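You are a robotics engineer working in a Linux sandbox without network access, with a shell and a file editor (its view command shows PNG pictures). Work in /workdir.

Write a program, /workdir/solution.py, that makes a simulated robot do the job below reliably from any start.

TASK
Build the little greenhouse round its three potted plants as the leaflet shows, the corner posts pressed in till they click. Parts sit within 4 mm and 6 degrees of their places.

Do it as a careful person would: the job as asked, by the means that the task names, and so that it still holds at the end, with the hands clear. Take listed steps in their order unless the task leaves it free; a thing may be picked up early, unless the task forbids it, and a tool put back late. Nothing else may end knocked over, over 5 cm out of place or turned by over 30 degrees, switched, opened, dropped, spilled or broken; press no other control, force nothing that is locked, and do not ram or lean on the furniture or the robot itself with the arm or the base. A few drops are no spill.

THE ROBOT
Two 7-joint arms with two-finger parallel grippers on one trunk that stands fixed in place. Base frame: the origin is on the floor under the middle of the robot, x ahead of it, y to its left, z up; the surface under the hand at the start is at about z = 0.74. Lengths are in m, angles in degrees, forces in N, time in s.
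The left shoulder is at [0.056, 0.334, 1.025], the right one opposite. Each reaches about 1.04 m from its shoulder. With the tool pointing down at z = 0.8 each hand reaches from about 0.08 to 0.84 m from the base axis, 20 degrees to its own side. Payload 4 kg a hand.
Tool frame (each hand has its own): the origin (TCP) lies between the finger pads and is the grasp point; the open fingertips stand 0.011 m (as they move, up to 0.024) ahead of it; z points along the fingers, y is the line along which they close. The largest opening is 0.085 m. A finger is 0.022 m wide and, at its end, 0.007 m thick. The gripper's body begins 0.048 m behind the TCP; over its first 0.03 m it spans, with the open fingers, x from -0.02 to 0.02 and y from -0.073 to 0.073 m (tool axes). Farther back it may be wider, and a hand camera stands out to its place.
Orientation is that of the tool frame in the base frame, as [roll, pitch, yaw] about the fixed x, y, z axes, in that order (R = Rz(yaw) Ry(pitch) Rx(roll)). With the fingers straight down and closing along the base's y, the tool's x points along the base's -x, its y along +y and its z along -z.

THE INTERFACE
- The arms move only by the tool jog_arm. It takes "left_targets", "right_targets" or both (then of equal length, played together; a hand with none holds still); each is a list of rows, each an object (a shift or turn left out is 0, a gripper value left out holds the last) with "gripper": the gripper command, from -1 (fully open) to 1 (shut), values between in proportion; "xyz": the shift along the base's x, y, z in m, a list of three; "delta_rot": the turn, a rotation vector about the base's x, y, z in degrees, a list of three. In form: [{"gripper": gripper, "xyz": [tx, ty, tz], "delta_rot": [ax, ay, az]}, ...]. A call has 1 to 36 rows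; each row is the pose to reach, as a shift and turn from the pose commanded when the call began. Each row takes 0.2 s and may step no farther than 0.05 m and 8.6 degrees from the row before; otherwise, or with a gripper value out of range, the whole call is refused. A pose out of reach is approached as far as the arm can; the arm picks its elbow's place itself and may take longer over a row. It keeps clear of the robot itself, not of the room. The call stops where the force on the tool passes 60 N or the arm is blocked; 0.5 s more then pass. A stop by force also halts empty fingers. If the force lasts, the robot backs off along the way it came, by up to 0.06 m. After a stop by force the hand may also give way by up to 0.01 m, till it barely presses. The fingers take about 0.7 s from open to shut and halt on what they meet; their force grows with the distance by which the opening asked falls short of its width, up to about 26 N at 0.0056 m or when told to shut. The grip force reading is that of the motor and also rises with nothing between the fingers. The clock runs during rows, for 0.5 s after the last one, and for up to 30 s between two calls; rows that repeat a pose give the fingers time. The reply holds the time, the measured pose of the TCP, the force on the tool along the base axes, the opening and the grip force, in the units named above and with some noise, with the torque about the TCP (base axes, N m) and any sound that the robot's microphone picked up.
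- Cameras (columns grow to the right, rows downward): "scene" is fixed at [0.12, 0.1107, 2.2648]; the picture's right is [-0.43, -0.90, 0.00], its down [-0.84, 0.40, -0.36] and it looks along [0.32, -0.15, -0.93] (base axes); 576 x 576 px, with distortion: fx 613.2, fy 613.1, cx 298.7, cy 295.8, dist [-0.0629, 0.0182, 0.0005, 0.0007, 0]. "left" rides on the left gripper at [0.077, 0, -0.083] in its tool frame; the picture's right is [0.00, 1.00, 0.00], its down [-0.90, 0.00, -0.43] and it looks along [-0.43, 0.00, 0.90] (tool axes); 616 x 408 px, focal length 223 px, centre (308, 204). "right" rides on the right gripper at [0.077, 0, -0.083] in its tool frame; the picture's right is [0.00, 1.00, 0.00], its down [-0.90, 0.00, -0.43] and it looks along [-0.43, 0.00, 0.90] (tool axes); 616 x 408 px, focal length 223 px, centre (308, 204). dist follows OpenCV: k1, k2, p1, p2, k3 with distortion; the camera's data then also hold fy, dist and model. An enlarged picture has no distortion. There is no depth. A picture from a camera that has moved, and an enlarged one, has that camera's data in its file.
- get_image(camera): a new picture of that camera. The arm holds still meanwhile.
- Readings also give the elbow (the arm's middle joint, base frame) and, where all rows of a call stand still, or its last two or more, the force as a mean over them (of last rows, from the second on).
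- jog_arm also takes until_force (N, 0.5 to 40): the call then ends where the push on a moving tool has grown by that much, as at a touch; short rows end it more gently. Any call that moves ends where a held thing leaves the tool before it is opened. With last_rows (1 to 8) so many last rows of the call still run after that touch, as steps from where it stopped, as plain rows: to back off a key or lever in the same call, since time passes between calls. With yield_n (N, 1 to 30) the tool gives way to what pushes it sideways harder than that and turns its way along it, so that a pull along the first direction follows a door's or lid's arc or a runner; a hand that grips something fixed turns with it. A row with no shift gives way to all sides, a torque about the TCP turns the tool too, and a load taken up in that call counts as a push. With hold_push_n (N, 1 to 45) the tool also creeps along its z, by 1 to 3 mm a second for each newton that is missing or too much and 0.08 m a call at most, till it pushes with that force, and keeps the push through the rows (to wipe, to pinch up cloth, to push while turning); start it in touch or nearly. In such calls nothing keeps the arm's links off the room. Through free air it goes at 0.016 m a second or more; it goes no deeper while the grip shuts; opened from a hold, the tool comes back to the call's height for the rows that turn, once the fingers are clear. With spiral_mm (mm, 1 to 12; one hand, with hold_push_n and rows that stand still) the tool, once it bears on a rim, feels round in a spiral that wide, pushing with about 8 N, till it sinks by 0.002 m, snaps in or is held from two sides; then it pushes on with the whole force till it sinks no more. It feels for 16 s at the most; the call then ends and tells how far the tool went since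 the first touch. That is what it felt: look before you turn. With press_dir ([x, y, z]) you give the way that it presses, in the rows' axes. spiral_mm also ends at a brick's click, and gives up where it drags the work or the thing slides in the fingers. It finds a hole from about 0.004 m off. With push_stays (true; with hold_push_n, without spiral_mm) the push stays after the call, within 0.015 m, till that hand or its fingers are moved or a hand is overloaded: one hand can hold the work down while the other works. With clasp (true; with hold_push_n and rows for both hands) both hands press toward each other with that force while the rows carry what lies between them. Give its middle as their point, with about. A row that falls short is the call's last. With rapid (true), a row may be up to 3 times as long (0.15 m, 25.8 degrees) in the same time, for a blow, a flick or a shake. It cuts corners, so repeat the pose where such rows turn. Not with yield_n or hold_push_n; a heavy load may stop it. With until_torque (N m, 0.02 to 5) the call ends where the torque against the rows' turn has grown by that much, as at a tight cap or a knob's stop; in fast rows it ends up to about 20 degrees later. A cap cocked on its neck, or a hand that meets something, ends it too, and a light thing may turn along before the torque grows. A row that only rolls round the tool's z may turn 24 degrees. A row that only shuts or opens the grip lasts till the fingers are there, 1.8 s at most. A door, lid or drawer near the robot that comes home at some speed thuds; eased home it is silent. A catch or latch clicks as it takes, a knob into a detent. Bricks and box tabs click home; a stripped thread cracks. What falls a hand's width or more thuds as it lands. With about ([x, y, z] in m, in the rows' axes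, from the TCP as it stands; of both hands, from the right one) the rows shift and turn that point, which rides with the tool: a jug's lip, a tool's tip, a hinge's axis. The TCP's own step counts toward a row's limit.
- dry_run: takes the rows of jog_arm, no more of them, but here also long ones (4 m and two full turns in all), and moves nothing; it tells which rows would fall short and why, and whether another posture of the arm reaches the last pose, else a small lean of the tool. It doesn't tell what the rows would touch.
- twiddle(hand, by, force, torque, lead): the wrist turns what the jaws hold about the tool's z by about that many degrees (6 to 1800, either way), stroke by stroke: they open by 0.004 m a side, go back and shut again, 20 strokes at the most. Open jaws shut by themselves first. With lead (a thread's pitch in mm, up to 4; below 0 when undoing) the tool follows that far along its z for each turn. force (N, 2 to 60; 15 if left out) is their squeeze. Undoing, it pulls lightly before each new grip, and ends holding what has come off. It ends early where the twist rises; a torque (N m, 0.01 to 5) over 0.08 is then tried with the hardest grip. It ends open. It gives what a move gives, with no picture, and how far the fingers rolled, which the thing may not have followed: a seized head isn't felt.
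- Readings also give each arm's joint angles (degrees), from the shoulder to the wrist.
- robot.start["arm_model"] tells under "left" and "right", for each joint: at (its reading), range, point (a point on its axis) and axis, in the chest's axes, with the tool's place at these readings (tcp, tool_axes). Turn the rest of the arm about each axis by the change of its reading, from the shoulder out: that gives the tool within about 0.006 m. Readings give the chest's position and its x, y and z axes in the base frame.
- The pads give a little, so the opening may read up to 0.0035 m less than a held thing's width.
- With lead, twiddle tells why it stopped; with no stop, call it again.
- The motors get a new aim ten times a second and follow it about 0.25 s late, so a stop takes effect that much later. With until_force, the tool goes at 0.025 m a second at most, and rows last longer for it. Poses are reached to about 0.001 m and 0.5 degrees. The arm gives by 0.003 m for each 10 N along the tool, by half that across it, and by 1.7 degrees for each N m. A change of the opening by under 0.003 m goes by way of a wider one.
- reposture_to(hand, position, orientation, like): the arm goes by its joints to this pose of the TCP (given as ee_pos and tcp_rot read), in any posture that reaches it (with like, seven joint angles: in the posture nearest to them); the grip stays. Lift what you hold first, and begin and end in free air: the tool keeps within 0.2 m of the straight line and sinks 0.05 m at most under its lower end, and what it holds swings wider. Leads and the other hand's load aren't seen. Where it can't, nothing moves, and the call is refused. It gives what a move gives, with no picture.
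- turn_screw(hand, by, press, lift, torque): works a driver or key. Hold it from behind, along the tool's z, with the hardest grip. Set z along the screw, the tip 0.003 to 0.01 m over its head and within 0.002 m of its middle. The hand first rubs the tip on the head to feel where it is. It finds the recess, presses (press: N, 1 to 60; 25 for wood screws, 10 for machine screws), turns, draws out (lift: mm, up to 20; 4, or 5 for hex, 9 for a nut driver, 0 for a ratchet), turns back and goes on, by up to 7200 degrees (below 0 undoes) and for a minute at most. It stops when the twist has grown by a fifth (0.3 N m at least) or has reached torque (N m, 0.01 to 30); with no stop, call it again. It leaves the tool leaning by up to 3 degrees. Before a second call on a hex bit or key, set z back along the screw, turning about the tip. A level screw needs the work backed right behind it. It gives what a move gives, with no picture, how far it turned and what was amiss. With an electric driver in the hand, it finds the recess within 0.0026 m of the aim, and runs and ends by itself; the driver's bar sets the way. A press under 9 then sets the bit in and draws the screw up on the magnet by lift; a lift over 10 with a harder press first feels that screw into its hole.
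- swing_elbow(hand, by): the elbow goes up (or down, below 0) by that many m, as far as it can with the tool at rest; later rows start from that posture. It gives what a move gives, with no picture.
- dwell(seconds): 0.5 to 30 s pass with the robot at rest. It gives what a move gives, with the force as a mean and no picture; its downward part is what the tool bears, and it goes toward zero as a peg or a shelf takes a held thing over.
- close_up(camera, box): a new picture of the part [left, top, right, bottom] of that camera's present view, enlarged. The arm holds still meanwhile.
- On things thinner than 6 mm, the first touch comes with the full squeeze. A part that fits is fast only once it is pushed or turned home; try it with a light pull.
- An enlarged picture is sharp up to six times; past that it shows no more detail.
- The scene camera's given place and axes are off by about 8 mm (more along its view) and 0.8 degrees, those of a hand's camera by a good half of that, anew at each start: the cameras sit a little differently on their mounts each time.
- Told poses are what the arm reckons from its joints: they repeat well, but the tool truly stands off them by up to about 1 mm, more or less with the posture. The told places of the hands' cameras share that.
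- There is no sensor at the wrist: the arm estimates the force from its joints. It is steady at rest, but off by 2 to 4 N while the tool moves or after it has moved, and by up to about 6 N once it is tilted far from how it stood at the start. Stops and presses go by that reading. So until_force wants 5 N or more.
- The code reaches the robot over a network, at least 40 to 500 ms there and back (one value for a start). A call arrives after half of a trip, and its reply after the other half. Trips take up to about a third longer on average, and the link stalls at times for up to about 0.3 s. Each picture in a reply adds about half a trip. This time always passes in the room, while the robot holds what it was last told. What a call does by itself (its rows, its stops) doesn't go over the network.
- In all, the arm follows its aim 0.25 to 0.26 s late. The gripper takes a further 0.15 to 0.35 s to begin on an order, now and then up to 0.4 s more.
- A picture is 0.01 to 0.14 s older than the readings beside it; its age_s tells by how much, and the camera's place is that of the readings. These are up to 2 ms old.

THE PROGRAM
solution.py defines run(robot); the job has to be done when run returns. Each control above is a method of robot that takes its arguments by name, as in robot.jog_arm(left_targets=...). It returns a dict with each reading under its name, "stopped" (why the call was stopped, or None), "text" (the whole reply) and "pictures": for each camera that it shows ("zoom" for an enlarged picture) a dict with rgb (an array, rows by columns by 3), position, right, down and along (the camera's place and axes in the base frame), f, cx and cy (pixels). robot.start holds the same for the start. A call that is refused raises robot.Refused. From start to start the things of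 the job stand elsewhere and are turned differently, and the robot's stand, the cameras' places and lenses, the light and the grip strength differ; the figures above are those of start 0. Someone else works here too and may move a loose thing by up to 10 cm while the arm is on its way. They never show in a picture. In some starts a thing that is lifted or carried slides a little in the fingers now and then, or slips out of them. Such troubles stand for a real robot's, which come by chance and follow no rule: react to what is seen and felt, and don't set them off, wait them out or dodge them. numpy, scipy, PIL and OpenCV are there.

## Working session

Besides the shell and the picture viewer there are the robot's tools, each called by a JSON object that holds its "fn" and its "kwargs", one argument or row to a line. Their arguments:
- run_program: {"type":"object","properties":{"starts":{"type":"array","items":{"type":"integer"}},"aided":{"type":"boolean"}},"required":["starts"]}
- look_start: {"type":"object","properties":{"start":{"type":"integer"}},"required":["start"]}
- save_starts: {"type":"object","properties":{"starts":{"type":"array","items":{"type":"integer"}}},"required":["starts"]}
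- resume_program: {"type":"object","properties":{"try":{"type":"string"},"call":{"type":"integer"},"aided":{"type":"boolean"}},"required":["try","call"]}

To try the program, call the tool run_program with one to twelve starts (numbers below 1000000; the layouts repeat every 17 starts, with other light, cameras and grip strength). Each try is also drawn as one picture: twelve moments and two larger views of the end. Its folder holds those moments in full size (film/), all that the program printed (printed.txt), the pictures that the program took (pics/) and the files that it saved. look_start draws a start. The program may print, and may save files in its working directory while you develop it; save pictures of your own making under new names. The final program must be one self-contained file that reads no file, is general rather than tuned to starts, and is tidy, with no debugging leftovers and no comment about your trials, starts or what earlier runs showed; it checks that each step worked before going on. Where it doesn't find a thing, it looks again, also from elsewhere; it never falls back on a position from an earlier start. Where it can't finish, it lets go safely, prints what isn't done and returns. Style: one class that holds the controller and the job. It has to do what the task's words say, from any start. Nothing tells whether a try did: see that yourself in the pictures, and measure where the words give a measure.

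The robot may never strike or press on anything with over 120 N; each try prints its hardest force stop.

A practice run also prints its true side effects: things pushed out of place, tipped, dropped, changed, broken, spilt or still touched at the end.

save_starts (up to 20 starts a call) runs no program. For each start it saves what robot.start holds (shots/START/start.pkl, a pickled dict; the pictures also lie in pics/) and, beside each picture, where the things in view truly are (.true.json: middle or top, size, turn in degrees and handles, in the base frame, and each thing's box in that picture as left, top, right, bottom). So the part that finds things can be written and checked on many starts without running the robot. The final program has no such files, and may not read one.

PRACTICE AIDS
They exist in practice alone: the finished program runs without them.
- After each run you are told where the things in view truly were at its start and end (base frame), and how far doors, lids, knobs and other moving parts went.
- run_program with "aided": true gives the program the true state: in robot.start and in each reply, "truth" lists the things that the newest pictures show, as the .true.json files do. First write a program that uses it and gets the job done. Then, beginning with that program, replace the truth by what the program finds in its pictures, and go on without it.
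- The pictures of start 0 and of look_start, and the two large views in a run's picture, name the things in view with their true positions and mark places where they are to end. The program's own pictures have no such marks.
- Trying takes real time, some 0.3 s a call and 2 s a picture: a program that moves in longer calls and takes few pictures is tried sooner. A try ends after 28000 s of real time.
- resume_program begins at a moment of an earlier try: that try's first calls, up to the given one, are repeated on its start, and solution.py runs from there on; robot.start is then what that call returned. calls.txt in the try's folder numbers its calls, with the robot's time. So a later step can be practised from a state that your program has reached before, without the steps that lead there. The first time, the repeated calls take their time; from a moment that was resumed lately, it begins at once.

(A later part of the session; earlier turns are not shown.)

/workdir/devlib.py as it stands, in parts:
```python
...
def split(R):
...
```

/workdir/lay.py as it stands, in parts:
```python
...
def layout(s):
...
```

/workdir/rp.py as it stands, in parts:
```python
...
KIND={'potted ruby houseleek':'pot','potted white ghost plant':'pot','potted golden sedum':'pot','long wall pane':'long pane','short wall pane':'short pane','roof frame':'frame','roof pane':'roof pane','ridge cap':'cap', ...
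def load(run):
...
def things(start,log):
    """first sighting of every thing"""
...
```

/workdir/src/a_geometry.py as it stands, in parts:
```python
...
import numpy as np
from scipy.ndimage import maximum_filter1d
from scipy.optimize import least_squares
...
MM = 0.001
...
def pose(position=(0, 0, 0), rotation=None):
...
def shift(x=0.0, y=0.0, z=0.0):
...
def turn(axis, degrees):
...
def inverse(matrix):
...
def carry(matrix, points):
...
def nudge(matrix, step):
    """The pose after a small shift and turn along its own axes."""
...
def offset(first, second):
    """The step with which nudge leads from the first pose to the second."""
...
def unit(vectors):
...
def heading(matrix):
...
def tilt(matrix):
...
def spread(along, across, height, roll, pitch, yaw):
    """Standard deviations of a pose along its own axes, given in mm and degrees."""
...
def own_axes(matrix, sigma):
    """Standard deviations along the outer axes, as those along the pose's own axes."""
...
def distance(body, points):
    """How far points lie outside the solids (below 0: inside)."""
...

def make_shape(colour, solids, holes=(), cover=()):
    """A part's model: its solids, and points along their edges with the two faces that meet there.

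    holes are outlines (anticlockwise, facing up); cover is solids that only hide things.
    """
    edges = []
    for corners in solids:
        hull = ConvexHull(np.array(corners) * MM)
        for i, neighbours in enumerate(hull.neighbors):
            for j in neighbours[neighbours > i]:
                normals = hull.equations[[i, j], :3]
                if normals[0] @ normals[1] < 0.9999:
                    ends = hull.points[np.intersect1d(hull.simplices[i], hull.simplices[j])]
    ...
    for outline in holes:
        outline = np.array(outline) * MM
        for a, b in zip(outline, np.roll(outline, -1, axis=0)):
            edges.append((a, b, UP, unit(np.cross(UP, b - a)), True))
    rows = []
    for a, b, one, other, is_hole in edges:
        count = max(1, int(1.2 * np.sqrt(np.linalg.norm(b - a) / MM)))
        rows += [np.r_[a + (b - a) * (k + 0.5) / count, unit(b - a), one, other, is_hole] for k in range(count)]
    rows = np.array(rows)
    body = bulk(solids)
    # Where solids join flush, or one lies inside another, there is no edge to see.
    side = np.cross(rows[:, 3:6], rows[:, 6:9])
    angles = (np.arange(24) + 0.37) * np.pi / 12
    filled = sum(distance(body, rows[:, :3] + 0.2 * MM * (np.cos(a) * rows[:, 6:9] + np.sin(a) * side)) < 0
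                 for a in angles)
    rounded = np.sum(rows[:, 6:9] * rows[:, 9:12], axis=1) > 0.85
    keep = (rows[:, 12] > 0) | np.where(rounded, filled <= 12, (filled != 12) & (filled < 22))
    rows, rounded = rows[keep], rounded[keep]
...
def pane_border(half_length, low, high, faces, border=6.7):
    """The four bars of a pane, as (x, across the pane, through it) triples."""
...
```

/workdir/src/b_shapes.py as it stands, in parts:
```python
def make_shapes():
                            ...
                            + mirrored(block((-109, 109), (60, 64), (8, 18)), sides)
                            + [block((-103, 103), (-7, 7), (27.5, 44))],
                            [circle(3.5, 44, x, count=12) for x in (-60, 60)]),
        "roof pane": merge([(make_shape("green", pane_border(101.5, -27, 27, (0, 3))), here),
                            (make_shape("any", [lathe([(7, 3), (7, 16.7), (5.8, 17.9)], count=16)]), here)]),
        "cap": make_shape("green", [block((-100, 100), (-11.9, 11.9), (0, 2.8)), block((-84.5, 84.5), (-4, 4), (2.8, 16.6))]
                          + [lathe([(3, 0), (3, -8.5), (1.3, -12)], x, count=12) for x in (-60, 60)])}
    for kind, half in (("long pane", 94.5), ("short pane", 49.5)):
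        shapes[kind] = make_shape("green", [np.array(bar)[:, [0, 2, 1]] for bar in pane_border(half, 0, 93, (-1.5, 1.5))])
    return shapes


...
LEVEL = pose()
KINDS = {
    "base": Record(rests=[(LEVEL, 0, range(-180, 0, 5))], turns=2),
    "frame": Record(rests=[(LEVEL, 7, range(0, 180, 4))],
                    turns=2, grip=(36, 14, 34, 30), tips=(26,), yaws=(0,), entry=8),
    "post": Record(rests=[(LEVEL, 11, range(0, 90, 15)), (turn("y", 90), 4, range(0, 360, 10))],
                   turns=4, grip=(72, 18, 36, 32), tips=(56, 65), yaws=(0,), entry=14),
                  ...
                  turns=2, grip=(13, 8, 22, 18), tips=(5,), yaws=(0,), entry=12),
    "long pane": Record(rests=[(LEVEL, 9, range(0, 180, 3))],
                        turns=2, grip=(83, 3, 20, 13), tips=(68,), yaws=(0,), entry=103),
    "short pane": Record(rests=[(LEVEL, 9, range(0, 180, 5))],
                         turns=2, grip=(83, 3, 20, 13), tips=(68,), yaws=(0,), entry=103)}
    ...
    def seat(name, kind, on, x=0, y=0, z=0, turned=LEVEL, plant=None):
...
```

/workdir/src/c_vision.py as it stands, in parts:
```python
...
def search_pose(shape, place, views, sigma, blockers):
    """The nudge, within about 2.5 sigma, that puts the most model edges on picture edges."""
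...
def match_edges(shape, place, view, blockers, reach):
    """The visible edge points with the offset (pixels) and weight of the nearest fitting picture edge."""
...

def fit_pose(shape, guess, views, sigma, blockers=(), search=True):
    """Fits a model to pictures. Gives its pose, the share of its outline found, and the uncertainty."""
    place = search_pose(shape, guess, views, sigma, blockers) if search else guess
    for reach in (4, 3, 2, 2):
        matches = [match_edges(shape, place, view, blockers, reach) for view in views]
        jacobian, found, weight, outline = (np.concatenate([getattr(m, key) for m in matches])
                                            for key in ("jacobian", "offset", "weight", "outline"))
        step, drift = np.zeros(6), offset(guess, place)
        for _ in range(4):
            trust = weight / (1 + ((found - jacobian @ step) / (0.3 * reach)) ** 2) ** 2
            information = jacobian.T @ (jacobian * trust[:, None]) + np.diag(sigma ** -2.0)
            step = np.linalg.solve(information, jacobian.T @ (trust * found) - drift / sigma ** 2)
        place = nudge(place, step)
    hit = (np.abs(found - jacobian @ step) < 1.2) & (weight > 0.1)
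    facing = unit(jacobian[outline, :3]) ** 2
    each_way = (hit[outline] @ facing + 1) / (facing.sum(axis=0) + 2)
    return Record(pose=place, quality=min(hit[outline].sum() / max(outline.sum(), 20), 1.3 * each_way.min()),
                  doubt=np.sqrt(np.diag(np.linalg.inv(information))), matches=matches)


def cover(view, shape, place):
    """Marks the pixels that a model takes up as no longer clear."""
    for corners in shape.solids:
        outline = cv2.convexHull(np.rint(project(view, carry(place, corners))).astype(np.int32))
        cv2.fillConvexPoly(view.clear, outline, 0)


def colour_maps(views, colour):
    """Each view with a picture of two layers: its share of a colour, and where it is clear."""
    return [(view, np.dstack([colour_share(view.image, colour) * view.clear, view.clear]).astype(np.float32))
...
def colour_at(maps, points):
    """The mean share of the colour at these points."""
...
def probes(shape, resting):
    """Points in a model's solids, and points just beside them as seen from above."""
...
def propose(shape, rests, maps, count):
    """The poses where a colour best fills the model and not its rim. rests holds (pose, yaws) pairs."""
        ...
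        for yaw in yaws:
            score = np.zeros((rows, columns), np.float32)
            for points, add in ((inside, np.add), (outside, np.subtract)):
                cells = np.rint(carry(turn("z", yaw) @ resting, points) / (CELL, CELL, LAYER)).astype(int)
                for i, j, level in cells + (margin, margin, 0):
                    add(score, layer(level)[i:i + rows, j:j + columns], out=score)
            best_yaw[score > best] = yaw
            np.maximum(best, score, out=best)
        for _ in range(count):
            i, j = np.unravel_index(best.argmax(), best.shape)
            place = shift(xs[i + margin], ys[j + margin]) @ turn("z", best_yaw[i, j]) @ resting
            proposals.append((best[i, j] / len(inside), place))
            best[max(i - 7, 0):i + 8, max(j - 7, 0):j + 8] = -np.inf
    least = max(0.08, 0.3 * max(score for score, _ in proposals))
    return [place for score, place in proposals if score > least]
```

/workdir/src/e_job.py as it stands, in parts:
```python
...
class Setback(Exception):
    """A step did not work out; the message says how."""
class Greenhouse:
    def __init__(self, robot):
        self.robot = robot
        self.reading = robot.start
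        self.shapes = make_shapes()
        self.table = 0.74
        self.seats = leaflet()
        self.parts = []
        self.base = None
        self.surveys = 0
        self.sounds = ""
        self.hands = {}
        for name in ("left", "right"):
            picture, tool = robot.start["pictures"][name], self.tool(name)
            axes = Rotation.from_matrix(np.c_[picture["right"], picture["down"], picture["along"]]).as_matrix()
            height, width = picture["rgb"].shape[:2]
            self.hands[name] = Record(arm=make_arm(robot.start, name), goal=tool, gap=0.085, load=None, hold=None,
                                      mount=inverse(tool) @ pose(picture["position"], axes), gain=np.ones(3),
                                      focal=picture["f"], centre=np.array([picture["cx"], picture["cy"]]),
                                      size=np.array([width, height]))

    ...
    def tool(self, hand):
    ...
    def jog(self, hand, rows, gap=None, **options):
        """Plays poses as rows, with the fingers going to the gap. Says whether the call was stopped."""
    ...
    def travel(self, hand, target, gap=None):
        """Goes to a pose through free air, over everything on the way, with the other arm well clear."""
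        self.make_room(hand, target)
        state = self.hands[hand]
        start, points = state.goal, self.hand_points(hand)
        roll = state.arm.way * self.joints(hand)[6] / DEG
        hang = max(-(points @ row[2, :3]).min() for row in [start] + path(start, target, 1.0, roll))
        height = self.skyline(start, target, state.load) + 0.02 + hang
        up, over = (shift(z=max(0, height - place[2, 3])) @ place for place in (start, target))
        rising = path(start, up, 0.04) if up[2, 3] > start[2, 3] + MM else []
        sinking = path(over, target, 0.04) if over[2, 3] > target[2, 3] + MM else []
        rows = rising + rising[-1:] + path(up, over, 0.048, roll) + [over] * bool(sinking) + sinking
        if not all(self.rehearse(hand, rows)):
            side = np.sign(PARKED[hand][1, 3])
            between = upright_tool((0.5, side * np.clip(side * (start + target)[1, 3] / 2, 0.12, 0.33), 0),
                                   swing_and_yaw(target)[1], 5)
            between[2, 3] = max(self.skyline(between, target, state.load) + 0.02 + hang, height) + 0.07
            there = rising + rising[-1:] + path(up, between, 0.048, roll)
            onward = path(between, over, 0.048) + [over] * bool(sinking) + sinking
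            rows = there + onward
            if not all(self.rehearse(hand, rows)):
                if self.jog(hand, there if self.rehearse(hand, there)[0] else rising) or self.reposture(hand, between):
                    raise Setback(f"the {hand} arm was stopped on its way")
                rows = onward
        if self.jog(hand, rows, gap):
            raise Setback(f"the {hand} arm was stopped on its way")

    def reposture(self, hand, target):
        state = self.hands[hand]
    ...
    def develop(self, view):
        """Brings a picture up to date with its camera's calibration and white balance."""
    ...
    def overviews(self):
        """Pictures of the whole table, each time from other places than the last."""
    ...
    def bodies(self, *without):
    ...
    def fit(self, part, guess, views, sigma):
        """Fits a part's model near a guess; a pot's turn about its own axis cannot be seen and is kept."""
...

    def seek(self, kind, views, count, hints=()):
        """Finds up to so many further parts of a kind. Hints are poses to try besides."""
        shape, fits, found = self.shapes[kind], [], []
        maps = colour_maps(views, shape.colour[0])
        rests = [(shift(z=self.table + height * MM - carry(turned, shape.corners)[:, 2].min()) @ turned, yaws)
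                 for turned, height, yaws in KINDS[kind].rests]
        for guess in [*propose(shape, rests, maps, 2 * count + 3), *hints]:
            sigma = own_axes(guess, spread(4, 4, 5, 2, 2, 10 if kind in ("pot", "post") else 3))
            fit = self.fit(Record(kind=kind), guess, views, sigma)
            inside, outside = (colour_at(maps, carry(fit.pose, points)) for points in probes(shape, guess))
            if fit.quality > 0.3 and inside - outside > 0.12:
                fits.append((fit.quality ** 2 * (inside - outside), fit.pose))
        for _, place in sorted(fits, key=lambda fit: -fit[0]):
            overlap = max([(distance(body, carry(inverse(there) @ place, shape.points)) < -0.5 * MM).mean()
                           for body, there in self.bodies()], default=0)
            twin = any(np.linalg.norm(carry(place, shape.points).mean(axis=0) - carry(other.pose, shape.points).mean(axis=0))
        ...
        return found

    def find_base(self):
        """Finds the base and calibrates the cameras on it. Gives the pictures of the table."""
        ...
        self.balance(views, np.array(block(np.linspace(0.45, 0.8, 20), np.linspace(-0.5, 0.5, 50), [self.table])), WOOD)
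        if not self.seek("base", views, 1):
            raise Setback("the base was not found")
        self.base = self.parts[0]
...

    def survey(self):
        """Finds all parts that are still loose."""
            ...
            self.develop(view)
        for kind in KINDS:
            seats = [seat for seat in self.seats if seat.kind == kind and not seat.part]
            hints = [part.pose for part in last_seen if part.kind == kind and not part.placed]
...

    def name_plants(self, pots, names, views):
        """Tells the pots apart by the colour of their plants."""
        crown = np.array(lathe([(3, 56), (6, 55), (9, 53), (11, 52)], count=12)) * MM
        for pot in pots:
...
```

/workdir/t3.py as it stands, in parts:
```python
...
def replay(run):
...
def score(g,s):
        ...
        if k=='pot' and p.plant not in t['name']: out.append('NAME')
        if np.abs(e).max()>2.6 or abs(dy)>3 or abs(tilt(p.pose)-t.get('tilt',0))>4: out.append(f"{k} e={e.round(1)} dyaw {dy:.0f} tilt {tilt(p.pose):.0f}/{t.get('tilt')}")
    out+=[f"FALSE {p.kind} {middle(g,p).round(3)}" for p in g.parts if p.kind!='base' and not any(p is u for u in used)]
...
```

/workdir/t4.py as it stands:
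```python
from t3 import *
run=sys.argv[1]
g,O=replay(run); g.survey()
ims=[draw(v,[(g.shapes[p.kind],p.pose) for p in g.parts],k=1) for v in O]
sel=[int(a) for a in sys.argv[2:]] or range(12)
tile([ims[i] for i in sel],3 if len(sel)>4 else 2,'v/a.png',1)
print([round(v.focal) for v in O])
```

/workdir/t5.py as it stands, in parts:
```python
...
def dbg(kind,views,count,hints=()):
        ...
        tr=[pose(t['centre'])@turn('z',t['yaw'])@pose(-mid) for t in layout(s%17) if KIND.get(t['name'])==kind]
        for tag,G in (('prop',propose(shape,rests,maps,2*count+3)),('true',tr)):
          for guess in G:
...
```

View /workdir/v/a.png

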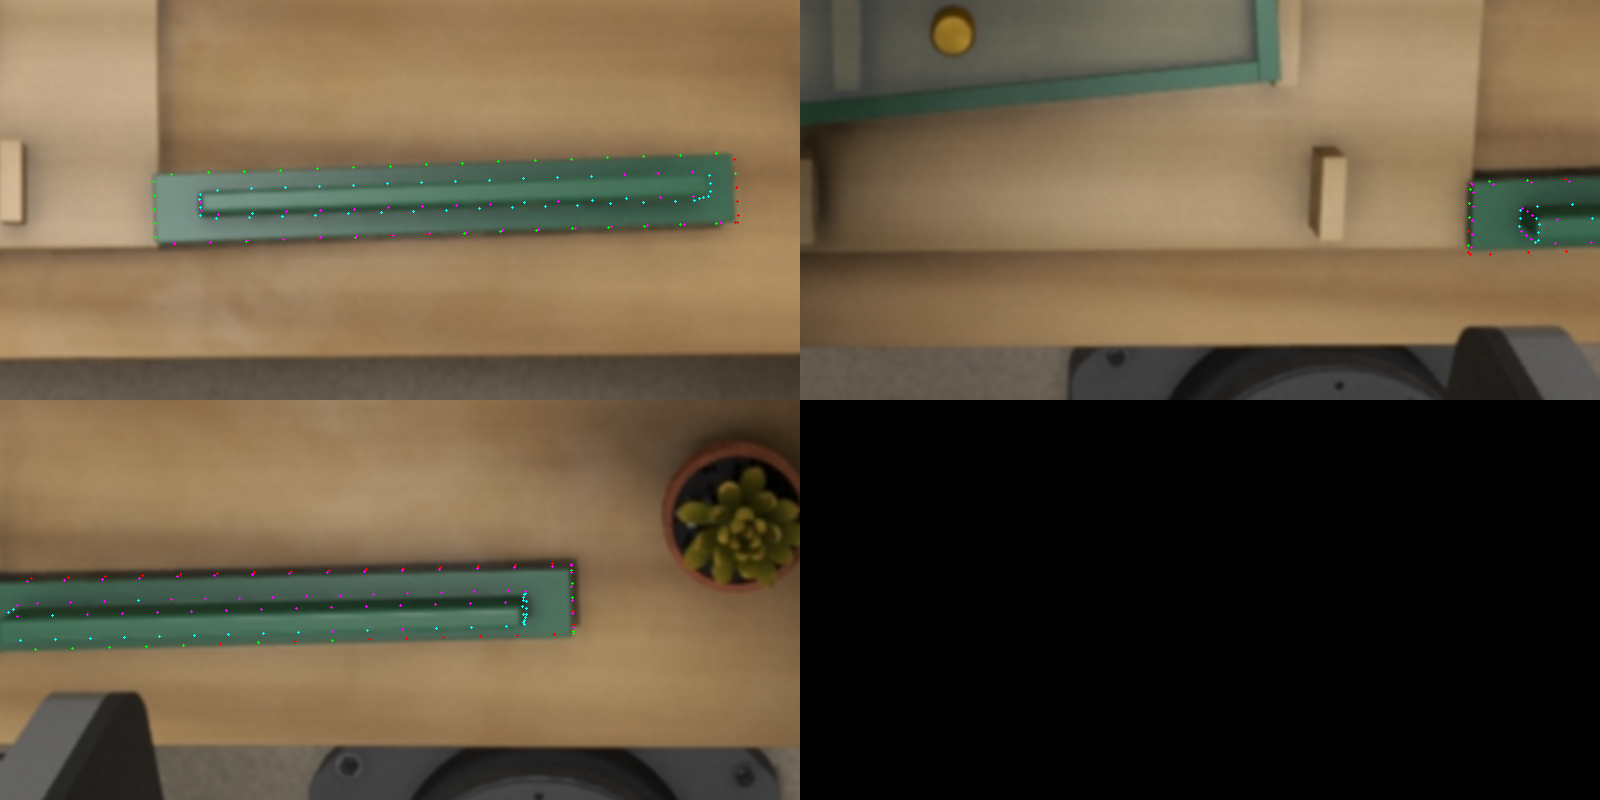

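```bash
cd /workdir && python3 - <<'E'
f='src/c_vision.py'; s=open(f).read()
a=s.index('def fit_pose'); b=s.index('def cover')
s=s[:a]+'''def fit_pose(shape, guess, views, sigma, blockers=(), search=True):
    """Fits a model to pictures. Gives its pose, the share of its outline found, and the uncertainty.

    Among several pictures each may shift a little, since the cameras' told poses do not quite agree.
    """
    place = search_pose(shape, guess, views, sigma, blockers) if search else guess
    prior = np.r_[sigma, np.repeat([view.focal * (2e-3 if len(views) > 1 else 1e-6) for view in views], 2)]
    shifts = np.zeros((len(views), 2))
    for reach in (5, 4, 3, 2, 2):
        matches = [match_edges(shape, place, Record(**{**vars(view), "centre": view.centre + moved}), blockers, reach)
                   for view, moved in zip(views, shifts)]
        jacobian, found, weight, outline, points = (np.concatenate([getattr(m, key) for m in matches])
                                                    for key in ("jacobian", "offset", "weight", "outline", "points"))
        jacobian = np.c_[jacobian, block_diag(*[m.normals for m in matches])]
        step, drift = np.zeros(len(prior)), np.r_[offset(guess, place), shifts.ravel()]
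        for _ in range(4):
            trust = weight / (1 + ((found - jacobian @ step) / (0.3 * reach)) ** 2) ** 2
            information = jacobian.T @ (jacobian * trust[:, None]) + np.diag(prior ** -2.0)
            step = np.linalg.solve(information, jacobian.T @ (trust * found) - drift / prior ** 2)
        place, shifts = nudge(place, step[:6]), shifts + step[6:].reshape(-1, 2)
    hit = ((np.abs(found - jacobian @ step) < 1.2) & (weight > 0.1))[outline]
    facing, ahead = unit(jacobian[outline, :3]) ** 2, points[outline, :2] > 0
    sides = np.c_[facing[:, :2] * ahead, facing[:, :2] * ~ahead, facing[:, 2]]
    weakest = ((hit @ sides + 2) / (sides.sum(axis=0) + 3)).min()
    return Record(pose=place, quality=min(hit.sum() / max(len(hit), 20), 0.15 + 1.2 * weakest),
                  doubt=np.sqrt(np.diag(np.linalg.inv(information)))[:6], matches=matches)


'''+s[b:]
s=s.replace('''        for _ in range(count):
            i, j = np.unravel_index(best.argmax(), best.shape)
            place = shift(xs[i + margin], ys[j + margin]) @ turn("z", best_yaw[i, j]) @ resting
            proposals.append((best[i, j] / len(inside), place))
            best[max(i - 7, 0):i + 8, max(j - 7, 0):j + 8] = -np.inf
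''','''        peaks = np.argwhere(best == cv2.dilate(best, np.ones((11, 11))))
        for i, j in peaks[np.argsort(-best[tuple(peaks.T)])[:count]]:
            place = shift(xs[i + margin], ys[j + margin]) @ turn("z", best_yaw[i, j]) @ resting
            proposals.append((best[i, j] / len(inside), place))
''')
open(f,'w').write(s)
f='src/a_geometry.py'; s=open(f).read()
s=s.replace("from scipy.ndimage","from scipy.linalg import block_diag\nfrom scipy.ndimage")
open(f,'w').write(s)
f='src/b_shapes.py'; s=open(f).read()
s=s.replace('''rests=[(LEVEL, 11, range(0, 90, 15)), (turn("y", 90), 4, range(0, 360, 10))]''','''rests=[*((LEVEL, 11, [yaw]) for yaw in (0, 30, 60)), (turn("y", 90), 4, range(0, 360, 10))]''')
a=s.index('    "long pane": Record'); b=s.index('    "short pane": Record'); c=s.index('LEANS =')
s=s[:a]+s[b:c].rstrip().rstrip('}')+',\n'+s[a:b].rstrip().rstrip(',')+'}\n'+s[c:]
open(f,'w').write(s)
f='src/e_job.py'; s=open(f).read()
s=s.replace("propose(shape, rests, maps, 2 * count + 3)","propose(shape, rests, maps, count + 4)")
s=s.replace('''            sigma = own_axes(guess, spread(4, 4, 5, 2, 2, 10 if kind in ("pot", "post") else 3))
''','''            sigma = own_axes(guess, spread(4, 4, 4, 2, 2, 10 if kind in ("pot", "post") else 3))
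            sigma[0] = max(sigma[0], np.ptp(shape.corners[:, 0]) / 25)
''')
s=s.replace("fits.append((fit.quality ** 2 * (inside - outside), fit.pose))","fits.append((fit.quality ** 3 * (inside - outside), fit.pose))")
s=s.replace("        if self.jog(hand, rows, gap):\n            raise Setback(f\"the {hand} arm was stopped on its way\")\n\n    def repo","        if self.jog(hand, rows + [target], gap):\n            raise Setback(f\"the {hand} arm was stopped on its way\")\n\n    def repo")
open(f,'w').write(s)
E
sed -n '/^KINDS/,/^LEANS/p' src/b_shapes.py | tail -7; sed -i 's/>2.6 or abs(dy)>3/>3.6 or abs(dy)>4/' t3.py; python3 t3.py
```

```text
    "cap": Record(rests=[(LEVEL, 5, range(0, 180, 3)), (turn("x", 49), 4, range(0, 360, 3))],
                  turns=2, grip=(13, 8, 22, 18), tips=(5,), yaws=(0,), entry=12),
    "short pane": Record(rests=[(LEVEL, 9, range(0, 180, 5))],
                         turns=2, grip=(83, 3, 20, 13), tips=(68,), yaws=(0,), entry=103),
    "long pane": Record(rests=[(LEVEL, 9, range(0, 180, 3))],
                        turns=2, grip=(83, 3, 20, 13), tips=(68,), yaws=(0,), entry=103)}
LEANS = (-45, -30, -15, 0, 12, 22, 30, 37, 45, 55)
008_start17 13s post e=[-2.   0.2  4.6] dyaw -0 tilt 1/0
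008_start18 13s MISS long pane [0.679, 0.28, 0.795]; MISS short pane [0.579, 0.35, 0.795]; MISS short pane [0.579, 0.21, 0.795]; post e=[-1.5 -0.4  4.4] dyaw 0 tilt 0/0; FALSE short pane [0.629 0.292 0.796]; FALSE short pane [0.679 0.236 0.794]
008_start19 13s MISS long pane [0.626, 0.292, 0.795]; MISS short pane [0.53, 0.367, 0.795]; MISS short pane [0.523, 0.227, 0.795]; post e=[-2.6  1.2  3.9] dyaw -0 tilt 1/0; FALSE short pane [0.627 0.336 0.799]
008_start22 13s MISS short pane [0.529, 0.45, 0.795]; MISS short pane [0.529, 0.31, 0.795]; FALSE short pane [ 0.836 -0.063  0.796]
008_start24 13s MISS short pane [0.579, 0.35, 0.795]; MISS short pane [0.579, 0.21, 0.795]; FALSE short pane [0.678 0.234 0.795]
008_start25 13s post e=[-2.2 -2.2  4. ] dyaw -1 tilt 0/0; post e=[-2.1 -1.8  3.8] dyaw 0 tilt 0/0
008_start26 14s 
008_start27 13s MISS short pane [0.579, 0.45, 0.795]; MISS short pane [0.579, 0.31, 0.795]; FALSE short pane [0.629 0.336 0.795]; FALSE short pane [ 0.841 -0.011  0.793]
008_start28 13s 
008_start29 14s post e=[-1.2 -2.7  4.6] dyaw -1 tilt 1/0
008_start30 14s 
008_start31 13s MISS long pane [0.679, 0.43, 0.795]; MISS short pane [0.579, 0.5, 0.795]; MISS short pane [0.579, 0.36, 0.795]; post e=[ 0.1 -0.2  2.5] dyaw 25 tilt 0/0; post e=[-1.2 -1.4  3.7] dyaw -1 tilt 0/0; post e=[-1.3 -0.6  3.7] dyaw -0 tilt 1/0; FALSE short pane [0.629 0.447 0.796]; FALSE short pane [0.678 0.385 0.795]; FALSE long pane [0.858 0.169 0.796]
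```

```bash
cd /workdir && sed -i 's/2\*count+3/count+4/' t5.py && python3 t5.py 008_start18 'short pane' 'long pane'; python3 t5.py 008_start22 'short pane'; python3 t4.py 008_start18 1 3 4 5
```

```text
short pane prop [630. 322. 795.] 90 0.68 0.14 -> [628.9 322.6 795.6] 90 2 q 0.26 in 0.79 out 0.10
short pane prop [630. 295. 795.] 90 0.68 0.12 -> [628.7 293.9 796. ] 90 2 q 0.37 in 0.76 out 0.08
short pane prop [630. 237. 795.] 90 0.63 0.14 -> [629.2 235.6 795.1] 90 2 q 0.27 in 0.79 out 0.12
short pane prop [680. 322. 795.] 90 0.58 0.18 -> [678.7 323.5 795.5] 90 1 q 0.27 in 0.66 out 0.14
short pane prop [680. 237. 795.] 90 0.51 0.12 -> [679.4 235.7 794.1] 90 1 q 0.34 in 0.58 out 0.13
short pane prop [680. 277. 795.] 90 0.51 0.13 -> [679.1 281.7 795. ] 90 1 q 0.27 in 0.55 out 0.15
short pane true [579. 350. 795.] -90 0.49 0.12 -> [578.9 348.6 795.8] -90 2 q 0.57 in 0.61 out 0.14
short pane true [579. 210. 795.] -90 0.48 0.10 -> [579.2 210.1 793.7] -90 1 q 0.48 in 0.55 out 0.11
long pane prop [630. 280. 795.] 90 0.44 0.11 -> [629.5 280.4 794.5] 90 2 q 0.35 in 0.54 out 0.09
long pane prop [578. 302. 795.] 90 0.45 0.08 -> [579.2 302.6 794.9] 90 2 q 0.26 in 0.49 out 0.07
long pane prop [683. 277. 795.] 93 0.30 0.04 -> [679.4 279.3 795.6] 90 2 q 0.74 in 0.35 out 0.09
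long pane prop [578. 257. 795.] 90 0.41 0.09 -> [579.3 255.4 794.9] 90 2 q 0.29 in 0.47 out 0.10
long pane prop [578. 395. 795.] 90 0.29 0.07 -> [578.9 394.1 796.1] 90 2 q 0.21 in 0.34 out 0.08
long pane prop [605. 387. 795.] 165 0.26 0.08 -> [605.8 387.7 796.7] 166 1 q 0.11 in 0.26 out 0.04
long pane true [629. 280. 795.] -90 0.48 0.07 -> [629.  279.1 795.6] -90 2 q 0.80 in 0.52 out 0.07
long pane true [679. 280. 795.] -90 0.28 0.09 -> [679.8 280.3 794.7] -90 2 q 0.46 in 0.31 out 0.05
short pane prop [628. 425. 796.] 90 0.63 0.11 -> [628.6 424.5 795.9] 90 1 q 0.29 in 0.80 out 0.08
short pane prop [630. 397. 796.] 90 0.54 0.11 -> [628.7 397.5 795.8] 90 1 q 0.24 in 0.74 out 0.08
short pane prop [630. 337. 796.] 90 0.56 0.12 -> [628.7 335.8 796.6] 90 2 q 0.25 in 0.75 out 0.09
short pane prop [630. 360. 796.] 90 0.52 0.09 -> [629.1 359.7 795.2] 90 1 q 0.23 in 0.68 out 0.07
short pane prop [798. -15. 796.] 85 0.43 0.11 -> [794.  -14.9 798.5] 83 2 q 0.30 in 0.34 out 0.12
short pane prop [835. -63. 796.] 0 0.35 0.04 -> [835.6 -63.2 796.1] -1 2 q 0.69 in 0.40 out 0.04
short pane true [529. 450. 795.] -90 0.25 0.06 -> [528.7 450.7 796.7] -90 1 q 0.37 in 0.36 out 0.05
short pane true [529. 310. 795.] -90 0.35 0.08 -> [529.1 310.6 796.2] -90 1 q 0.50 in 0.43 out 0.08
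[572, 627, 572, 624, 627, 489, 627, 489, 623, 489, 572, 627]
```

View /workdir/v/a.png

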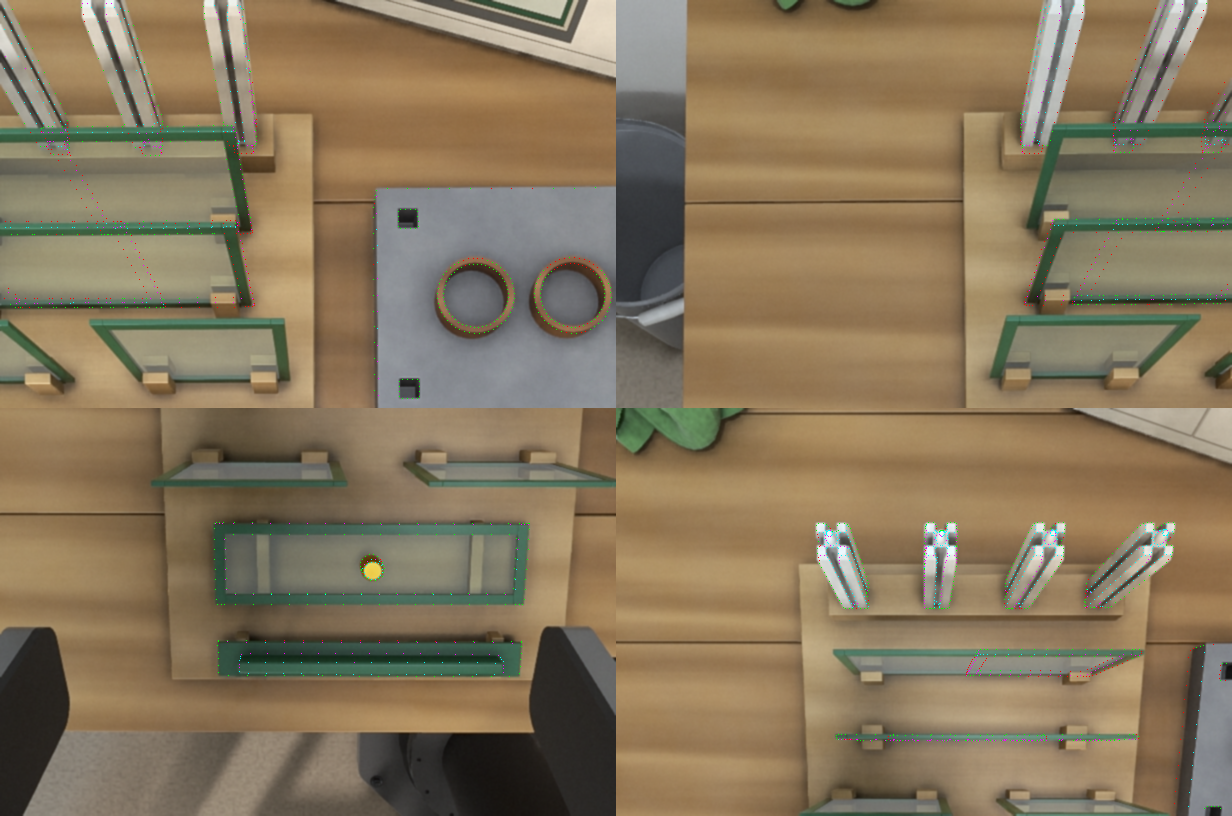

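```bash
cd /workdir && python3 - <<'E'
f='src/a_geometry.py'; s=open(f).read()
s=s.replace('def make_shape(colour, solids, holes=(), cover=()):','def make_shape(colour, solids, holes=(), cover=(), lowest=-np.inf):')
s=s.replace('''    holes are outlines (anticlockwise, facing up); cover is solids that only hide things.
''','''    holes are outlines (anticlockwise, facing up); cover is solids that only hide things; edges
    under the height lowest are left out.
''')
s=s.replace('''    rows = np.array(rows)
    body''','''    rows = np.array([row for row in rows if row[2] > lowest * MM])
    body''')
open(f,'w').write(s)
f='src/b_shapes.py'; s=open(f).read()
s=s.replace('''        shapes[kind] = make_shape("green", [np.array(bar)[:, [0, 2, 1]] for bar in pane_border(half, 0, 93, (-1.5, 1.5))])''',
'''        bars = [np.array(bar)[:, [0, 2, 1]] for bar in pane_border(half, 0, 93, (-1.5, 1.5))]
        shapes[kind] = make_shape("green", bars, lowest=25)''')
a=s.index('    "short pane": Record'); b=s.index('    "long pane": Record'); c=s.index('LEANS =')
s=s[:a]+s[b:c].rstrip().rstrip('}')+',\n'+s[a:b].rstrip().rstrip(',')+'}\n'+s[c:]
open(f,'w').write(s)
f='src/e_job.py'; s=open(f).read()
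a=s.index('    def seek'); b=s.index('    def find_base')
s=s[:a]+'''    def candidates(self, kind, views, count, hints=()):
        """Fits of a kind's model wherever its colour suggests one, and at the hints; the best first."""
        shape, fits = self.shapes[kind], []
        maps = colour_maps(views, shape.colour[0])
        rests = [(shift(z=self.table + height * MM - carry(turned, shape.corners)[:, 2].min()) @ turned, yaws)
                 for turned, height, yaws in KINDS[kind].rests]
        for guess in [*propose(shape, rests, maps, count + 4), *hints]:
            sigma = own_axes(guess, spread(4, 4, 4, 2, 2, 10 if kind in ("pot", "post") else 3))
            sigma[0] = max(sigma[0], np.ptp(shape.corners[:, 0]) / 25)
            fit = self.fit(Record(kind=kind), guess, views, sigma)
            inside, outside = (colour_at(maps, carry(fit.pose, points)) for points in probes(shape, guess))
            if self.base and fit.pose[0, 3] > self.base.pose[0, 3] + 0.18:    # likely a drawing on the leaflet
                fit.quality *= 0.5
            if inside - outside > 0.12:
                fits.append((fit.quality ** 3 * (inside - outside), fit))
        return [fit for _, fit in sorted(fits, key=lambda entry: -entry[0])]

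    def seek(self, kind, views, count, least, hints=()):
        """Finds up to so many further parts of a kind that fit at least so well."""
        shape = self.shapes[kind]
        for fit in self.candidates(kind, views, count, hints):
            points = carry(fit.pose, shape.points)
            overlap = any((distance(body, carry(inverse(place), points)) < -0.5 * MM).mean() > 0.05
                          for body, place in self.bodies())
            twin = any(np.linalg.norm((points - carry(part.pose, shape.points)).mean(axis=0)) < 0.03
                       for part in self.parts if part.kind == kind)
            if count and fit.quality > least and not overlap and not twin:
                self.parts.append(Record(kind=kind, pose=fit.pose, placed=False, plant=None))
                count -= 1

'''+s[b:]
s=s.replace('''        self.parts = []
        views = self.overviews()''','''        self.parts, self.base = [], None
        views = self.overviews()''')
s=s.replace('''        if not self.seek("base", views, 1):
''','''        self.seek("base", views, 1, 0.3)
        if not self.parts:
''')
a=s.index('        for kind in KINDS:\n            seats'); b=s.index('    def name_plants')
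s=s[:a]+'''        for least, kind in product((0.62, 0.45, 0.3), KINDS):
            missing = sum(seat.kind == kind for seat in self.seats) - sum(part.kind == kind for part in self.parts)
            if missing > 0:
                self.seek(kind, views, missing, least, [p.pose for p in last_seen if p.kind == kind and not p.placed])
            for view, part in product(views, self.parts):
                if part.kind == kind != "base":
                    cover(view, self.shapes[kind], part.pose)
        self.name_plants([self.develop(view) for view in views])

'''+s[b:]
s=s.replace('''    def name_plants(self, pots, names, views):
        """Tells the pots apart by the colour of their plants."""
''','''    def name_plants(self, views):
        """Tells the loose pots apart by the colour of their plants."""
        pots = [part for part in self.parts if part.kind == "pot" and not part.placed]
        names = [seat.plant for seat in self.seats if seat.plant and not seat.part]
''')
open(f,'w').write(s)
E
python3 t3.py
```

```text
008_start17 19s post e=[-0.2  0.9  5.4] dyaw 1 tilt 3/0
008_start18 18s post e=[-1.5 -0.4  4.4] dyaw 0 tilt 0/0
008_start19 24s short pane e=[-1.1 -0.9  3.8] dyaw 1 tilt 0/1; MISS short pane [0.523, 0.227, 0.795]; post e=[-2.6  1.2  3.9] dyaw -0 tilt 1/0; FALSE short pane [ 0.729 -0.093  0.795]
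008_start22 19s 
008_start24 16s 
008_start25 20s post e=[-2.2 -2.2  4.1] dyaw -1 tilt 0/0; post e=[-2.1 -1.8  3.8] dyaw 0 tilt 0/0
008_start26 16s 
008_start27 20s 
008_start28 15s 
008_start29 15s post e=[-1.2 -2.7  4.6] dyaw -1 tilt 1/0
008_start30 15s 
008_start31 22s post e=[ 0.1 -0.2  2.6] dyaw 25 tilt 0/0; post e=[-1.2 -1.4  3.7] dyaw -1 tilt 0/0; post e=[-1.3 -0.6  3.7] dyaw -0 tilt 1/0
```

```bash
cd /workdir && cat > t5.py <<'E'
from t3 import *
run,kinds=sys.argv[1],sys.argv[2:]
g,O=replay(run); s=int(run.split('start')[1])
cand=g.candidates
def dbg(kind,views,count,hints=()):
    F=cand(kind,views,count,hints)
    if kind in kinds:
        shape=g.shapes[kind]; maps=colour_maps(views,shape.colour[0]); c=shape.corners; mid=(c.min(0)+c.max(0))/2
        tr=[pose(t['centre'])@turn('z',t['yaw'])@pose(-mid) for t in layout(s%17) if KIND.get(t['name'])==kind]
        for tag,G in (('cand',F),('true',[g.fit(Record(kind=kind),T,views,spread(4,4,4,2,2,3)) for T in tr])):
          for fit in G:
            i,o=(colour_at(maps,carry(fit.pose,p)) for p in probes(shape,fit.pose))
            print(kind,tag,(carry(fit.pose,mid)*1000).round(1),round(heading(fit.pose)),round(tilt(fit.pose)),f'q {fit.quality:.2f} in {i:.2f} out {o:.2f}')
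    return F
g.candidates=dbg; g.survey()
E
python3 t5.py 008_start19 'short pane' | tail -8; python3 t4.py 008_start19 0 1 4 8
```

```text
short pane true [521.4 227.6 792.6] -92 1 q 0.36 in 0.44 out 0.07
short pane cand [729.3 -93.1 794.9] -1 2 q 0.32 in 0.48 out 0.13
short pane cand [521.  230.6 792.3] 88 0 q 0.30 in 0.43 out 0.10
short pane cand [ 760.9 -141.8  795.8] 90 2 q 0.17 in 0.61 out 0.22
short pane cand [808.3 447.1 795.4] 90 0 q 0.09 in 0.87 out 0.55
short pane cand [800.9 363.3 795.6] 75 1 q 0.02 in 0.40 out 0.22
short pane true [529.1 366.1 798.8] -92 1 q 0.59 in 0.00 out 0.00
short pane true [521.4 227.6 792.6] -92 1 q 0.36 in 0.44 out 0.07
[575, 624, 572, 623, 623, 486, 627, 489, 627, 489, 572, 623]
```

View /workdir/v/a.png

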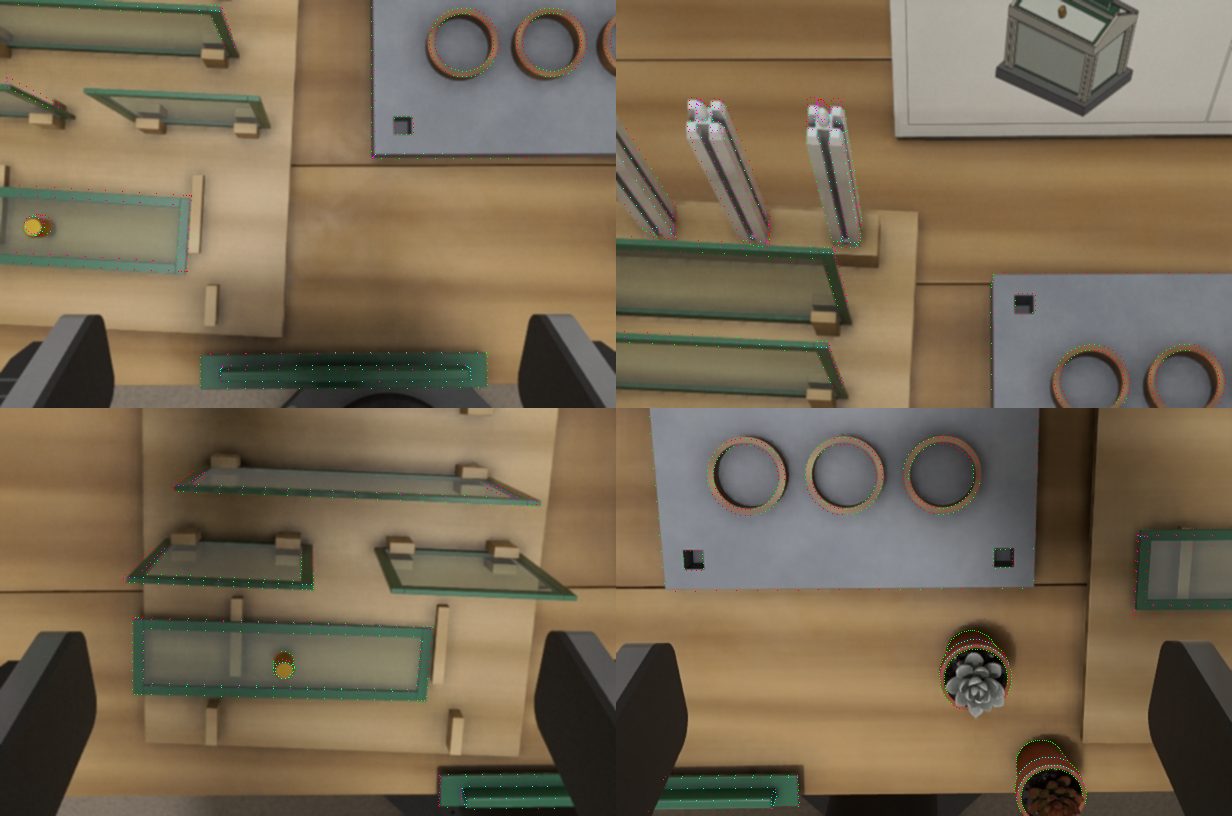

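```bash
cd /workdir && cat > t8.py <<'E'
from rp import *
for run in sys.argv[1:]:
    start,log=pickle.load(open(f'runs/{run}/log.pkl','rb'))
    g=Greenhouse(Record(start=start)); prev=None
    for i,(n,k,r) in enumerate(log):
        if n!='jog_arm': continue
        h='left' if 'left_targets' in k else 'right'
        g.reading=r; now={a:g.tool(a) for a in g.hands}
        if prev and prev[0]!=h: print(run,i,prev[0],'later-at reply',(offset(prev[1][prev[0]],now[prev[0]])*([1000]*3+[57.3]*3)).round(2))
        prev=(h,now)
E
python3 t8.py 008_start19 008_start17 008_start22 008_start31
```

```text
008_start19 2 right later-at reply [-0.   0.2  0.1 -0.1  0.   0.2]
008_start19 14 left later-at reply [ 0.32 -0.7  -0.43 -0.1   0.2   0.  ]
008_start19 31 right later-at reply [ 0.3   0.   -0.41  0.    0.    0.  ]
008_start19 32 left later-at reply [ 0.8 -0.2 -0.1  0.1 -0.1 -0. ]
008_start19 35 right later-at reply [ 0.3 -0.5  0.3 -0.1 -0.1  0.1]
008_start17 12 left later-at reply [-0.31 -0.2  -0.39  0.1  -0.    0.  ]
008_start17 28 right later-at reply [-0.06 -0.3  -0.36  0.    0.    0.  ]
008_start17 29 left later-at reply [ 0.  -0.1 -0.1  0.   0.   0. ]
008_start17 34 right later-at reply [0. 0. 0. 0. 0. 0.]
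008_start22 2 right later-at reply [ 0.2 -0.4 -0.2 -0.2 -0.  -0.2]
008_start22 12 left later-at reply [ 0.07  0.1   0.12 -0.03 -0.    0.1 ]
008_start22 23 right later-at reply [ 0.28 -0.4   0.71  0.    0.    0.  ]
008_start22 24 left later-at reply [ 0.1  0.2 -0.1  0.   0.1  0. ]
008_start22 33 right later-at reply [ 0.9  -1.19  0.81 -0.3  -0.3   0.1 ]
008_start31 2 right later-at reply [ 0.  -0.4 -0.1  0.1  0.   0. ]
008_start31 14 left later-at reply [-0.07 -0.2  -0.12 -0.1   0.2  -0.  ]
008_start31 25 right later-at reply [-0.   -0.2   0.28 -0.   -0.1  -0.  ]
008_start31 26 left later-at reply [-0.1  0.  -0.1  0.1 -0.1 -0. ]
008_start31 35 right later-at reply [0.3 0.  0.2 0.  0.  0. ]
```

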